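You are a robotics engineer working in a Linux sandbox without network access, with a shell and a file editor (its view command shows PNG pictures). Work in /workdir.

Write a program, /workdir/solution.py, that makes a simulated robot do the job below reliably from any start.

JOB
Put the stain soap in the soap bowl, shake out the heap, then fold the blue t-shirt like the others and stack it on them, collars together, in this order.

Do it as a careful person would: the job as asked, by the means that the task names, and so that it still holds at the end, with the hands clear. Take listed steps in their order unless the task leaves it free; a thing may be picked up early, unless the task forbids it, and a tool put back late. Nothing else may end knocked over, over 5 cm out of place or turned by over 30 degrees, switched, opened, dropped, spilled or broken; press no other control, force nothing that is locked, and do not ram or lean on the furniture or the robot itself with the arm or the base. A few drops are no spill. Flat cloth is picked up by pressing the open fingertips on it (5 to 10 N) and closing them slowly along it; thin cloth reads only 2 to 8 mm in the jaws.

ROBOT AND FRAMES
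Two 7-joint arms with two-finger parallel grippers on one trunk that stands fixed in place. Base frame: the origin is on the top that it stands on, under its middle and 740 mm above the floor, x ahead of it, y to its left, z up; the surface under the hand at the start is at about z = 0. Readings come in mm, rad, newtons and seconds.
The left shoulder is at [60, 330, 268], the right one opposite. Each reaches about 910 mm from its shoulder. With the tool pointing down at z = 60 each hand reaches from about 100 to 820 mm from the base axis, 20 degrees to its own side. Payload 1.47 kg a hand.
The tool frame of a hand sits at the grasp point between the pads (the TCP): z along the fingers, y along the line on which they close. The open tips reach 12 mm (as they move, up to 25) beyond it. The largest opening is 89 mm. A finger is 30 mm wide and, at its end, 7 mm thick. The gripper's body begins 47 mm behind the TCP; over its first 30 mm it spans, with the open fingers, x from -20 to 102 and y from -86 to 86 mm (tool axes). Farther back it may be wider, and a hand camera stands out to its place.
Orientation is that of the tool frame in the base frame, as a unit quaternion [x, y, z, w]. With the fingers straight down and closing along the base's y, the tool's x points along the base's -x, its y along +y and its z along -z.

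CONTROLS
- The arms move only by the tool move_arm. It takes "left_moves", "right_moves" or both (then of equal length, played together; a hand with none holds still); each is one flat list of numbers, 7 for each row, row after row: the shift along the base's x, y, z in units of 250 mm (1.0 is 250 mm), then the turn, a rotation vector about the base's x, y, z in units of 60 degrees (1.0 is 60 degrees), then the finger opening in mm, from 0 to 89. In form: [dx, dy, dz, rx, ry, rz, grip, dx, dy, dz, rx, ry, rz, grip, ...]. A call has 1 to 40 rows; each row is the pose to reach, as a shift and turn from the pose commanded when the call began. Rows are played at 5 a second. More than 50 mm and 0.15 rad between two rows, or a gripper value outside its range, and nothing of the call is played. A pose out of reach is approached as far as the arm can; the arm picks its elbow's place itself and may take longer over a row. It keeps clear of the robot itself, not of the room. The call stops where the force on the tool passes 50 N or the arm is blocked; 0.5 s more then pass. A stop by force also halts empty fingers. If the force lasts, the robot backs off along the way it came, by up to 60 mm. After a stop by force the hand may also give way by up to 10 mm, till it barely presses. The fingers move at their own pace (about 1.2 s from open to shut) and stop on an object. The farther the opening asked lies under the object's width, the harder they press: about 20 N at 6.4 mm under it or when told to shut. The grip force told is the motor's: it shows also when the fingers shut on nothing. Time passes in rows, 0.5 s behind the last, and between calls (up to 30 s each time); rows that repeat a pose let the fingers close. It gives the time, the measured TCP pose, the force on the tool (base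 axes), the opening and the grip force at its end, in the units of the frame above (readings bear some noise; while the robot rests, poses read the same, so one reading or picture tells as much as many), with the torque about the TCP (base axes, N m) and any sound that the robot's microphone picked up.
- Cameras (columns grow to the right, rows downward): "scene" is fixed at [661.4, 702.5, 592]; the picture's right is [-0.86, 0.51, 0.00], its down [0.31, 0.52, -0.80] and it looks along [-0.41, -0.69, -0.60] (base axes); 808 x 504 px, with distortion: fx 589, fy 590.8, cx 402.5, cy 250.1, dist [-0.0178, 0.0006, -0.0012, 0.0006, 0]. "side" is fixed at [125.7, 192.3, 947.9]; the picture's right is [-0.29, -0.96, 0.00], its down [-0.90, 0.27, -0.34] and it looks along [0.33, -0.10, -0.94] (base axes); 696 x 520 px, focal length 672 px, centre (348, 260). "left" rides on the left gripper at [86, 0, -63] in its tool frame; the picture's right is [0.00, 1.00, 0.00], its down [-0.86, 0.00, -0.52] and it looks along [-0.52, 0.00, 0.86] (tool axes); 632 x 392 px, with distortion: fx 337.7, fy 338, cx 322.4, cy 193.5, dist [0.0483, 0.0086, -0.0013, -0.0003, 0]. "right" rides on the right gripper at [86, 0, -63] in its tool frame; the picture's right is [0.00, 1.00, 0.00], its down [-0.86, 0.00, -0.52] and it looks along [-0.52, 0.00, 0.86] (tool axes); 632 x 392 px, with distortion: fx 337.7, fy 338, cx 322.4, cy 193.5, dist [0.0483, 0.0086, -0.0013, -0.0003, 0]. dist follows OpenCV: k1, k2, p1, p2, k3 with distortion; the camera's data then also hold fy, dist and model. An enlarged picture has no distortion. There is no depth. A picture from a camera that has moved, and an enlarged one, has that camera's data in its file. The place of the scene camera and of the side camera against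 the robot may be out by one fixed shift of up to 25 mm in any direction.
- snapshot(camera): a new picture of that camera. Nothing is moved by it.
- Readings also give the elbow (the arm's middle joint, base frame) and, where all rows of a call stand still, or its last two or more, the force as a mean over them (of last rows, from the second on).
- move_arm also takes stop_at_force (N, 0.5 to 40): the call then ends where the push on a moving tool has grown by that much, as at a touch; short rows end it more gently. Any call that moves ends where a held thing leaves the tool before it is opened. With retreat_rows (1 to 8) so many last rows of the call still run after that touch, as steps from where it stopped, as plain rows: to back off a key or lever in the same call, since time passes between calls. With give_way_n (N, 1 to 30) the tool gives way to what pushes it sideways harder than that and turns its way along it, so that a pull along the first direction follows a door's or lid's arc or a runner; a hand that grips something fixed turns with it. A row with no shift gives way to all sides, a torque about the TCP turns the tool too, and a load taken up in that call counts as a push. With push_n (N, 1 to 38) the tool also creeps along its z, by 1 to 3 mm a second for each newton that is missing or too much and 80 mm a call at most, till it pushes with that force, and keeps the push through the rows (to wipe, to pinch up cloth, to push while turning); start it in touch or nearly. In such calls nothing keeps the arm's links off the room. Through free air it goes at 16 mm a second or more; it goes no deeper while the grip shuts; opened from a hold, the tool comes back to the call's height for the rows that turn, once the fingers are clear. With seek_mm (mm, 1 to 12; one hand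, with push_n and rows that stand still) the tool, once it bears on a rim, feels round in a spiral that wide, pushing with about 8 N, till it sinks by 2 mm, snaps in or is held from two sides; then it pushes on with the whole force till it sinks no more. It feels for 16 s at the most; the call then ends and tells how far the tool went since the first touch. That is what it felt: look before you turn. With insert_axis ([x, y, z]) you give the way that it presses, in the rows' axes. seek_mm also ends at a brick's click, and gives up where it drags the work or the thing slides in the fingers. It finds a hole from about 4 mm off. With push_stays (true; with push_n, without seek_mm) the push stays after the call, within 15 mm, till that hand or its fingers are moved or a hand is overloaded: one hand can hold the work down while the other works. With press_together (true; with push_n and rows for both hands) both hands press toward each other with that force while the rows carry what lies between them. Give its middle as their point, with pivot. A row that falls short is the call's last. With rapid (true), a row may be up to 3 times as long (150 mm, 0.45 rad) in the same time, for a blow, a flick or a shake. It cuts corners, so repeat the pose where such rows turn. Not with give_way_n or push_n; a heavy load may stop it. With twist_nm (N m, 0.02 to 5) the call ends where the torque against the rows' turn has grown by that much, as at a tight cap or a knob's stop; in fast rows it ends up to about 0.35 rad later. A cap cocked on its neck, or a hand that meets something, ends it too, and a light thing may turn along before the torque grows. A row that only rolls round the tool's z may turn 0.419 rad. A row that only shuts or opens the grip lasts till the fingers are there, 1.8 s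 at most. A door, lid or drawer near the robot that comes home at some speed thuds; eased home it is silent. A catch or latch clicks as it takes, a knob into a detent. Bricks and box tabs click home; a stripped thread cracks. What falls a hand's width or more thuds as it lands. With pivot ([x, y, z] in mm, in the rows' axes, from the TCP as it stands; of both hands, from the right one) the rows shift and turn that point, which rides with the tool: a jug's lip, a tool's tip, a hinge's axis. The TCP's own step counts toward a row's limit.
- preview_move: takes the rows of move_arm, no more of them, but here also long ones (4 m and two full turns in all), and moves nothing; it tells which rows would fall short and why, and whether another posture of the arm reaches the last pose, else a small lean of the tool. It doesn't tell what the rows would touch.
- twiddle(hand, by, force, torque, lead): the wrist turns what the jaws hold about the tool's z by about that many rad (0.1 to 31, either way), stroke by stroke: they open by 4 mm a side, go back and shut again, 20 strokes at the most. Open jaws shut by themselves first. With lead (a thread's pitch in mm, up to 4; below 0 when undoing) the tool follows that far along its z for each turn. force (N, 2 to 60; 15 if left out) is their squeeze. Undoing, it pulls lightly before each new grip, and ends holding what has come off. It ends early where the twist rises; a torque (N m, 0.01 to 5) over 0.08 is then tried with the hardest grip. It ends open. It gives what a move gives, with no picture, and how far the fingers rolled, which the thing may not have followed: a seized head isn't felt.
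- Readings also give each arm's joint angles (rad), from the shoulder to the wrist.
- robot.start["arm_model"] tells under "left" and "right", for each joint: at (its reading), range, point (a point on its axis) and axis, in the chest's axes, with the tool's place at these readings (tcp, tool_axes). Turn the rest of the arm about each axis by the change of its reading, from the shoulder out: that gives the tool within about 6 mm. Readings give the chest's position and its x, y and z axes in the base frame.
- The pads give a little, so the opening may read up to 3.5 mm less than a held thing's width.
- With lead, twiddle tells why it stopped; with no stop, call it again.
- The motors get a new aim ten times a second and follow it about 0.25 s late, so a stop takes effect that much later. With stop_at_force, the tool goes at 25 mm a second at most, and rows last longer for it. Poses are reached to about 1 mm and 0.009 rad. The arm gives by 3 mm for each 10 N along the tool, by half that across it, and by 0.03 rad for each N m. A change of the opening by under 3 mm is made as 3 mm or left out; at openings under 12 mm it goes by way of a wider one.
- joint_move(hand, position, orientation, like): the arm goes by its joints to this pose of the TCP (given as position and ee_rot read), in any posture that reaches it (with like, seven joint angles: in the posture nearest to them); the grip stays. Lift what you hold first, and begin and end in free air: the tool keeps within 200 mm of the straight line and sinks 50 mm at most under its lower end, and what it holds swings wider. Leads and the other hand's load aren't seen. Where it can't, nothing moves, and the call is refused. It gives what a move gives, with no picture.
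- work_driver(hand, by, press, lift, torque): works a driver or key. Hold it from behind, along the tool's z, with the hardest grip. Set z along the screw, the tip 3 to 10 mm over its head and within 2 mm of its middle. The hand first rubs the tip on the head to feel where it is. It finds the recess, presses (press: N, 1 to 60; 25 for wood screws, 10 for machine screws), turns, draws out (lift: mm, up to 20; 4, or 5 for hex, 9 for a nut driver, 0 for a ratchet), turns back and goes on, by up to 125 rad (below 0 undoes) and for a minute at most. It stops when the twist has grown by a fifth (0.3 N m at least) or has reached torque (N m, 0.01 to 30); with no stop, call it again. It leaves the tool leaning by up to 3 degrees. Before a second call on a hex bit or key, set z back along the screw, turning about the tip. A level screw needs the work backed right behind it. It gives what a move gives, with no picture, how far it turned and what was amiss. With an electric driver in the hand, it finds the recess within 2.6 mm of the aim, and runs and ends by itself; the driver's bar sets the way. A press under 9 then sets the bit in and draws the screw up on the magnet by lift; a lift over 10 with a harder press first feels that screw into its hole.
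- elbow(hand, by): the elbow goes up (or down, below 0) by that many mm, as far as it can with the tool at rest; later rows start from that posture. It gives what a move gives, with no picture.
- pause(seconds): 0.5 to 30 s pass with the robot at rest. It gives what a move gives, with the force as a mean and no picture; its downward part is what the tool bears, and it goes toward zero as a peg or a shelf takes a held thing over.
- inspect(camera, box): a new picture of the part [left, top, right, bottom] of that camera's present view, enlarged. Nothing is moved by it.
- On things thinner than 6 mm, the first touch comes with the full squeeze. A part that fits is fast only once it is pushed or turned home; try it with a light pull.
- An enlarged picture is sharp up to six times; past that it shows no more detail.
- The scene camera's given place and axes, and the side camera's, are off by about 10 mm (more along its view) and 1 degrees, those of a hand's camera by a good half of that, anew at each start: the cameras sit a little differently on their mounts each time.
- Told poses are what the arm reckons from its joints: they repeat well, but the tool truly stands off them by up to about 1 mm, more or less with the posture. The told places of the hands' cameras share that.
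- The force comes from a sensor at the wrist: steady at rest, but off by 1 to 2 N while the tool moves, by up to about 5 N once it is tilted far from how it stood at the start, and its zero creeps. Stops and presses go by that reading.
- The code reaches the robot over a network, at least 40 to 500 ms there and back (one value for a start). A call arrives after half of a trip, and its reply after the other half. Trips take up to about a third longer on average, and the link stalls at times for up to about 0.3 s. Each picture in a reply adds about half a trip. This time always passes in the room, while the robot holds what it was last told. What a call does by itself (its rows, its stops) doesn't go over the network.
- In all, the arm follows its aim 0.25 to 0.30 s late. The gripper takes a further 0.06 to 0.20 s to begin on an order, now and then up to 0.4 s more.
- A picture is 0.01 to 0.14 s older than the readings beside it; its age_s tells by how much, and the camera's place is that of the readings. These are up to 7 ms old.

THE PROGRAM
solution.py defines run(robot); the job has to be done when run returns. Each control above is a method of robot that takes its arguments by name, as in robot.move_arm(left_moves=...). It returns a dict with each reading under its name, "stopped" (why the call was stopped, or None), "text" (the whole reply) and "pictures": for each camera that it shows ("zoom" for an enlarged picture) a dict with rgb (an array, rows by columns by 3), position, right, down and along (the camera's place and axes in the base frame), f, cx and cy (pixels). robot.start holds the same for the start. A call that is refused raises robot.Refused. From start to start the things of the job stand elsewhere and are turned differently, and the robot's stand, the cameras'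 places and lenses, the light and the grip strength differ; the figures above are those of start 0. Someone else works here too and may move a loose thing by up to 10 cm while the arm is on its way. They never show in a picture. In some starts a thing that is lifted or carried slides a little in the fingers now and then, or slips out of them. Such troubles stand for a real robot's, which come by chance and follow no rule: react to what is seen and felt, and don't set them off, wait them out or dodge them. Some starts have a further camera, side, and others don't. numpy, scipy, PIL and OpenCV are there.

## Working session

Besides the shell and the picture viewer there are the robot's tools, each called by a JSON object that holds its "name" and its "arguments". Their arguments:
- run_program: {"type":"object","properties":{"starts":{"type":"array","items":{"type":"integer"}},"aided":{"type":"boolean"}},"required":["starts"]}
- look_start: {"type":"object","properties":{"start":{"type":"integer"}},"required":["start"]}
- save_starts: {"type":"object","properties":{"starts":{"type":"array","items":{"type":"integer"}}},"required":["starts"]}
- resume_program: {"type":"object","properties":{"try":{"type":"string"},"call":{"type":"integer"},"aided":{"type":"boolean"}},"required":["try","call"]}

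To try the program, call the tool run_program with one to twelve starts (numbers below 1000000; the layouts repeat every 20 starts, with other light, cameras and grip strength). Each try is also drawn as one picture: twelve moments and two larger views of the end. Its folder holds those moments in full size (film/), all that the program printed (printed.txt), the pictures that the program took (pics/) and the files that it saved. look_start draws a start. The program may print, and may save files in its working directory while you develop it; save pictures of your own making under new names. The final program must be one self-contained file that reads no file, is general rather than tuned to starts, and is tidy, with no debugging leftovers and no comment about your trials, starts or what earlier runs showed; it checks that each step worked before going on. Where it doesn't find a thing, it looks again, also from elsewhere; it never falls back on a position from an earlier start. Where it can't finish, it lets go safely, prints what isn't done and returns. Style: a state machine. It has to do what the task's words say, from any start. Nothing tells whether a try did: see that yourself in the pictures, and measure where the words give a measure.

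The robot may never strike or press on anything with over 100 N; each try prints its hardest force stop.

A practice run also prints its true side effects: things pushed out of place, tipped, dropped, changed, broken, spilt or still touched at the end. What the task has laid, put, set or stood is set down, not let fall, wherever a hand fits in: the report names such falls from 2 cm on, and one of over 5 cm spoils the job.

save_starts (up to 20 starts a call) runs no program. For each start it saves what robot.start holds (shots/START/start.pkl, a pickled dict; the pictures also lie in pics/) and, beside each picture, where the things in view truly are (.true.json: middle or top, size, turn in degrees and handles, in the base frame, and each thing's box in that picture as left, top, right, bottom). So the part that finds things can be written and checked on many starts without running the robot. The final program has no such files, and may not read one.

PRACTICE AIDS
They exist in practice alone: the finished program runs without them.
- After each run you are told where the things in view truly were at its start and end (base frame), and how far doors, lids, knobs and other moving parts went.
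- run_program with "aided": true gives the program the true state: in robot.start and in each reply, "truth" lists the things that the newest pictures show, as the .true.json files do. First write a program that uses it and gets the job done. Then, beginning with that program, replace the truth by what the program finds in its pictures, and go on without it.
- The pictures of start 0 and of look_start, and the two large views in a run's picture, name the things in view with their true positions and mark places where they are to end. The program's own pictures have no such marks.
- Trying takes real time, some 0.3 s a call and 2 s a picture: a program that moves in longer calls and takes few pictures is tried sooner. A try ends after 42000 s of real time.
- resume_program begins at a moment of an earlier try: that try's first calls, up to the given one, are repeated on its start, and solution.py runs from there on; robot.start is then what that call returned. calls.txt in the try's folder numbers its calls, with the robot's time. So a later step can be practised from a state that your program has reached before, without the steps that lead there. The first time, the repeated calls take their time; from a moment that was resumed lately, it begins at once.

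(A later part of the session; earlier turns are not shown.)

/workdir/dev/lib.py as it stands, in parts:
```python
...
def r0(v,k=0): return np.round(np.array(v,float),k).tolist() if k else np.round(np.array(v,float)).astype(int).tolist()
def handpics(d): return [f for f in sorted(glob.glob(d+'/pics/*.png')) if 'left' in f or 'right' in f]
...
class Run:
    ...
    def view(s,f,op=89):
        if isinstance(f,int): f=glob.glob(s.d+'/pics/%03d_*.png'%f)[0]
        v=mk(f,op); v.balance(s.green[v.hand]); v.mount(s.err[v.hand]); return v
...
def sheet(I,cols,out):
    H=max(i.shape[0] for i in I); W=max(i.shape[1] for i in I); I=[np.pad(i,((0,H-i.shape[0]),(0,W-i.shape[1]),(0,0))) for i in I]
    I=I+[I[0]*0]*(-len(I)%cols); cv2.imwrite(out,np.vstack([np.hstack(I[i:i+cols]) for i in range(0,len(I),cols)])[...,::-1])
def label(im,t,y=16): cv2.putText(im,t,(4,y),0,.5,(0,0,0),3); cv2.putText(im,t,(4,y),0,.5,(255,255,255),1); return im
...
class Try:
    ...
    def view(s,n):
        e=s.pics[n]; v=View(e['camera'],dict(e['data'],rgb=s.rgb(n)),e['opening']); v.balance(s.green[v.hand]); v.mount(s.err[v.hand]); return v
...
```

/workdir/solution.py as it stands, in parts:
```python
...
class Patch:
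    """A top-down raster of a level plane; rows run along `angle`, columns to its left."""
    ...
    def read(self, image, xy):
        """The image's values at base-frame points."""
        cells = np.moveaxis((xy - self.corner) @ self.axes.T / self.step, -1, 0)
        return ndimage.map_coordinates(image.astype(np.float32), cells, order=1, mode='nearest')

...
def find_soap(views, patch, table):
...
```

```bash
cd /workdir; md5sum solution.py; for d in runs/027_start*; do echo "$d: $(cat $d/printed.txt | tr '\n' '|')"; done; python dev/cends.py 27
```

```text
02ac84515a404ef8a7fe18861d000b96  solution.py
runs/027_start524: 
runs/027_start541: 
runs/027_start542: 
runs/027_start543: 
runs/027_start548: 
runs/027_start549: 
runs/027_start552: Trouble in carrying the soap: stopped in row 11 (right hand): the held thing left the tool; the commanded pose is now the measured one|
runs/027_start553: 
runs/027_start555: 
runs/027_start556: 
runs/027_start558: Trouble in carrying the soap: stopped in row 8 (left hand): the held thing left the tool; the commanded pose is now the measured one|
runs/027_start559: 
524 pile [478, -320, -18, 228, 205] stack 231x213 at [2, 7] turn 2.9 corner off 16 out 8 beyond pile 8 fill 0.954 print across -3 0 troubles
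541 pile [523, -164, -3, 228, 204] stack 227x204 at [4, 2] turn 0.3 corner off 4 out 9 beyond pile 0 fill 0.962 print across -7 0 troubles
542 pile [801, 224, 87, 227, 203] stack 232x187 at [-2, 2] turn -1.8 corner off 14 out 7 beyond pile -1 fill 0.967 print across 5 0 troubles
543 pile [520, -510, 6, 228, 205] stack 232x205 at [1, 2] turn -2.7 corner off 7 out 11 beyond pile 6 fill 0.969 print across 4 0 troubles
548 pile [477, -514, -13, 228, 206] stack 234x206 at [-1, 5] turn 1.1 corner off 7 out 11 beyond pile 8 fill 0.964 print across -8 0 troubles
549 pile [478, -442, -19, 228, 205] stack 224x208 at [2, 13] turn 2.7 corner off 19 out 11 beyond pile 11 fill 0.959 print across 3 0 troubles
552 pile [835, 187, 99, 227, 205] stack 228x203 at [-4, -10] turn -1.2 corner off 13 out 11 beyond pile 7 fill 0.940 print across 4 1 troubles
553 pile [475, -524, -5, 227, 205] stack 230x214 at [-2, 6] turn -0.5 corner off 11 out 8 beyond pile 9 fill 0.955 print across -4 0 troubles
555 pile [508, -478, 15, 228, 205] stack 234x211 at [-6, 9] turn -1.4 corner off 14 out 6 beyond pile 12 fill 0.948 print across -2 0 troubles
556 pile [508, -198, -21, 227, 205] stack 232x212 at [2, 2] turn -0.7 corner off 6 out 9 beyond pile 3 fill 0.960 print across 4 0 troubles
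558 pile [447, -239, 28, 228, 206] stack 231x201 at [1, -7] turn -3.7 corner off 17 out 4 beyond pile 7 fill 0.960 print across 7 1 troubles
559 pile [507, -406, -14, 227, 205] stack 229x207 at [0, -2] turn -1.8 corner off 6 out 7 beyond pile 2 fill 0.964 print across 2 0 troubles
```

View /workdir/view/a.png

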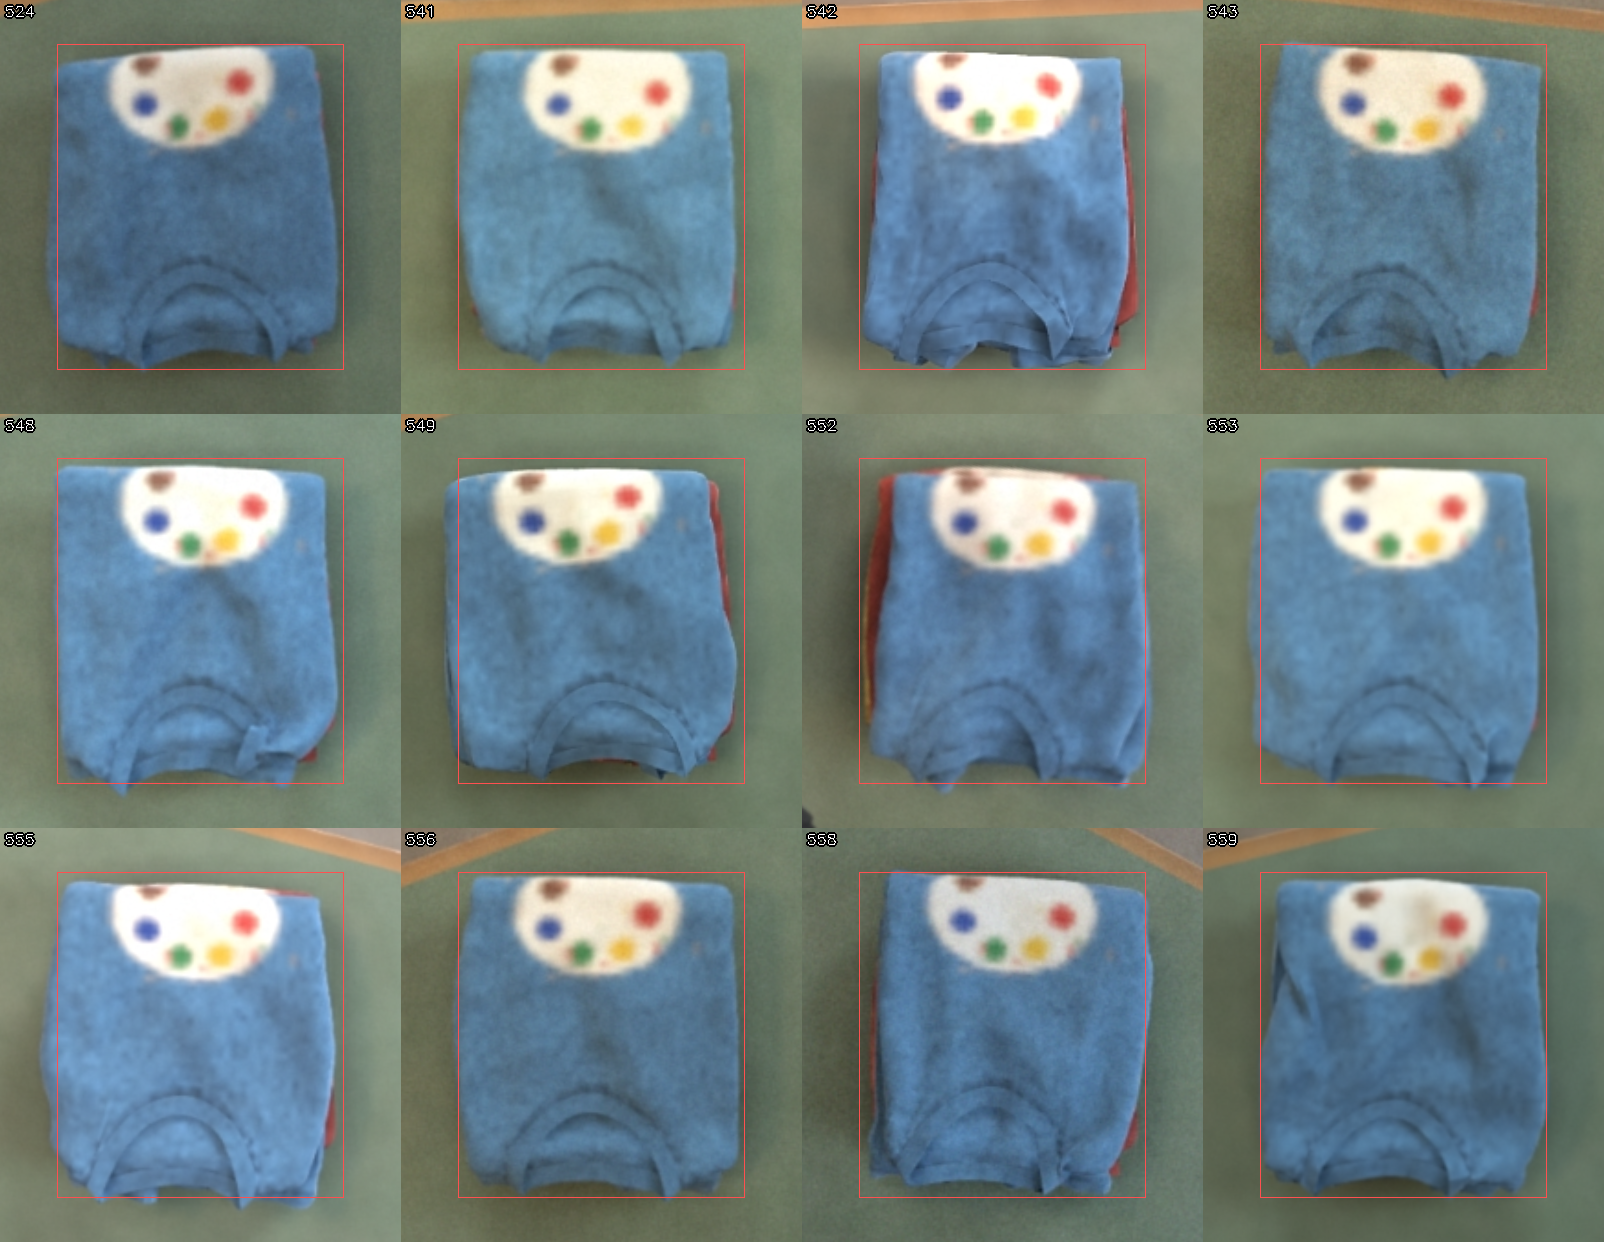

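View /workdir/runs/027_start552/film.png

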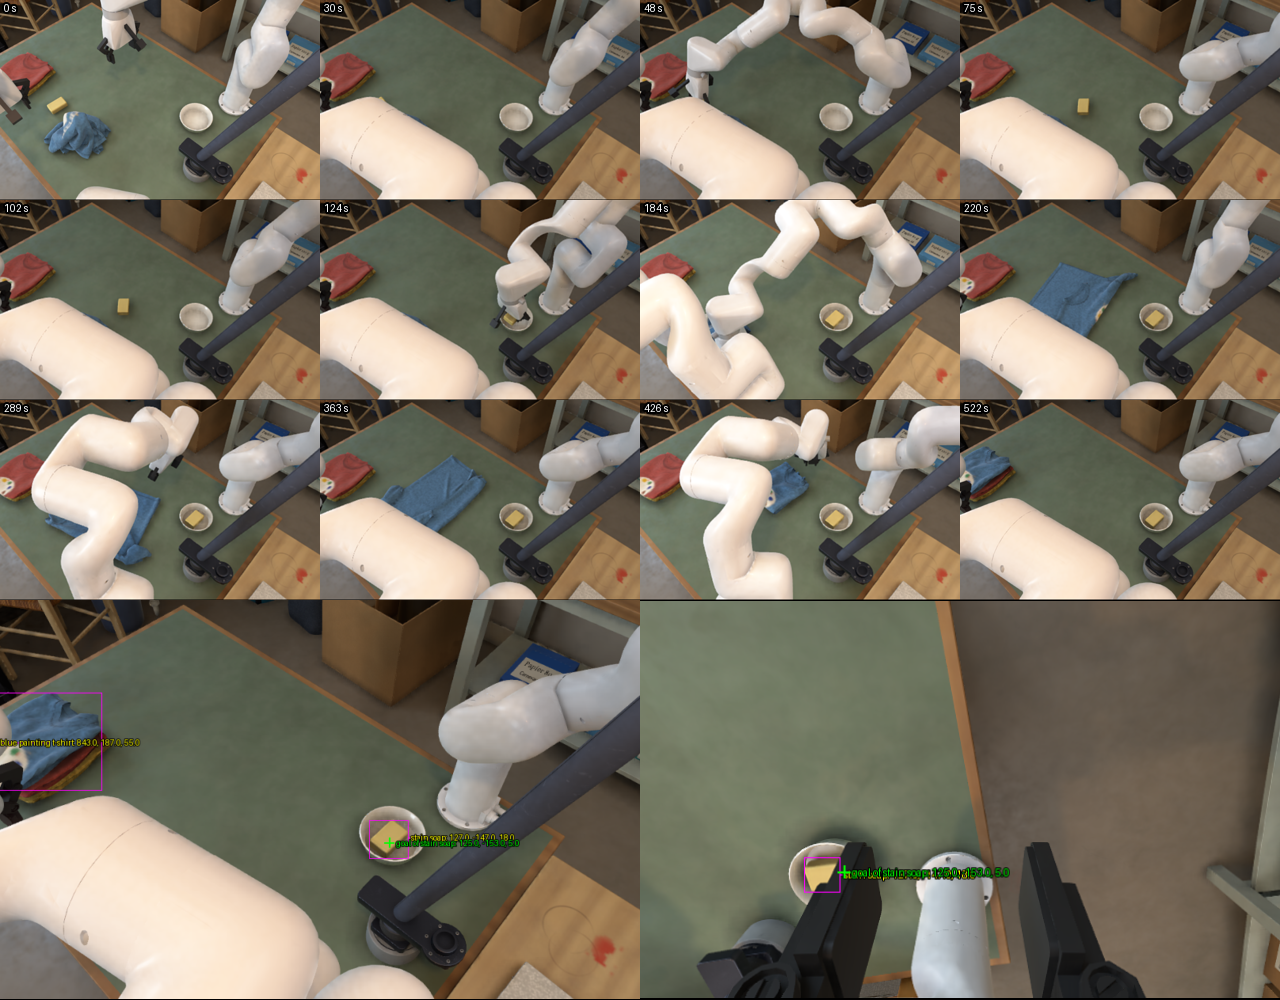

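```bash
cd /workdir; cat > dev/soapseq.py <<'EOF'
exec(open('/workdir/dev/lib.py').read())
I=[]
for s in sys.argv[1:]:
    d='/workdir/runs/027_start'+s; R=Run(d,slice(2,12)); t=R.table; P=Patch(t.centre,(t.length/2,t.width/2),2.0,t.angle)
    for f in handpics(d)[12:24]:
        v=R.view(f,72); so=find_soap([v],P,t)
        print(s,os.path.basename(f),'camera',r0(v.position),'soap',so and r0([*so.centre,so.angle,so.length,so.width]))
        I.append(label(cv2.resize(v.rgb,None,fx=.5,fy=.5,interpolation=cv2.INTER_AREA),s+' '+os.path.basename(f)[:-4]))
sheet(I,6,'/workdir/view/b.png')
EOF
python dev/soapseq.py 552 558; grep -nE "open\(|pickle|DEV|debug|TODO|truth|import " solution.py; head -20 solution.py
```

```text
552 031_right.png camera [593, 159, 292] soap [585, 174, 84, 70, 45]
552 033_right.png camera [594, 206, 161] soap [586, 172, 84, 73, 47]
552 048_right.png camera [127, -158, 519] soap None
552 052_left.png camera [582, 176, 534] soap None
552 056_left.png camera [381, 333, 693] soap [383, -8, 132, 71, 49]
552 058_left.png camera [386, -1, 693] soap [382, -4, 133, 70, 45]
552 061_left.png camera [469, 352, 553] soap None
552 063_left.png camera [418, 202, 610] soap None
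552 067_right.png camera [383, -335, 677] soap [381, -2, 135, 69, 44]
552 069_right.png camera [389, 4, 677] soap [380, -5, 135, 69, 44]
552 072_right.png camera [468, -356, 537] soap None
552 074_right.png camera [428, -205, 598] soap None
558 030_left.png camera [488, -48, 288] soap [431, 26, 123, 74, 46]
558 033_left.png camera [486, -49, 149] soap [429, 27, 123, 82, 47]
558 042_left.png camera [213, 486, 534] soap None
558 045_left.png camera [432, 29, 535] soap [381, 83, 117, 71, 45]
558 048_left.png camera [428, 1, 288] soap [380, 83, 117, 73, 45]
558 051_left.png camera [426, 2, 149] soap [379, 85, 117, 81, 47]
558 057_left.png camera [183, 392, 263] soap None
558 067_left.png camera [210, 484, 535] soap [210, 481, 72, 71, 46]
558 071_left.png camera [472, 211, 464] soap None
558 094_left.png camera [491, 135, 704] soap None
558 099_right.png camera [423, 100, 698] soap [205, 491, 72, 71, 47]
558 119_left.png camera [366, 99, 704] soap [207, 492, 72, 71, 47]
11:import collections
12:import itertools
14:import cv2
15:import numpy as np
16:from scipy import ndimage
17:from scipy.optimize import least_squares
18:from scipy.spatial.transform import Rotation as Rot
"""Puts the stain soap in its bowl, shakes out the blue t-shirt, folds it and stacks it on the pile.

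The hand cameras find everything (View, Cloth, Eyes). Each step is planned on a model of the arms (Arm, Rig, Hands).
Job is the state machine:

    survey -> put_soap <-> check_soap -> choose_spots -> size_up <-> open_out (shake_out, turn_round, lay_flat, fetch)
    size_up -> fold_side <-> check_sides -> fold_half -> check_packet -> stack -> check_stack <-> pat

A check that fails leads back to open_out. Lengths are in mm, headings in degrees, both in the base frame.
"""
import collections
import itertools

import cv2
import numpy as np
from scipy import ndimage
from scipy.optimize import least_squares
from scipy.spatial.transform import Rotation as Rot

HANDS = ('left', 'right')
```

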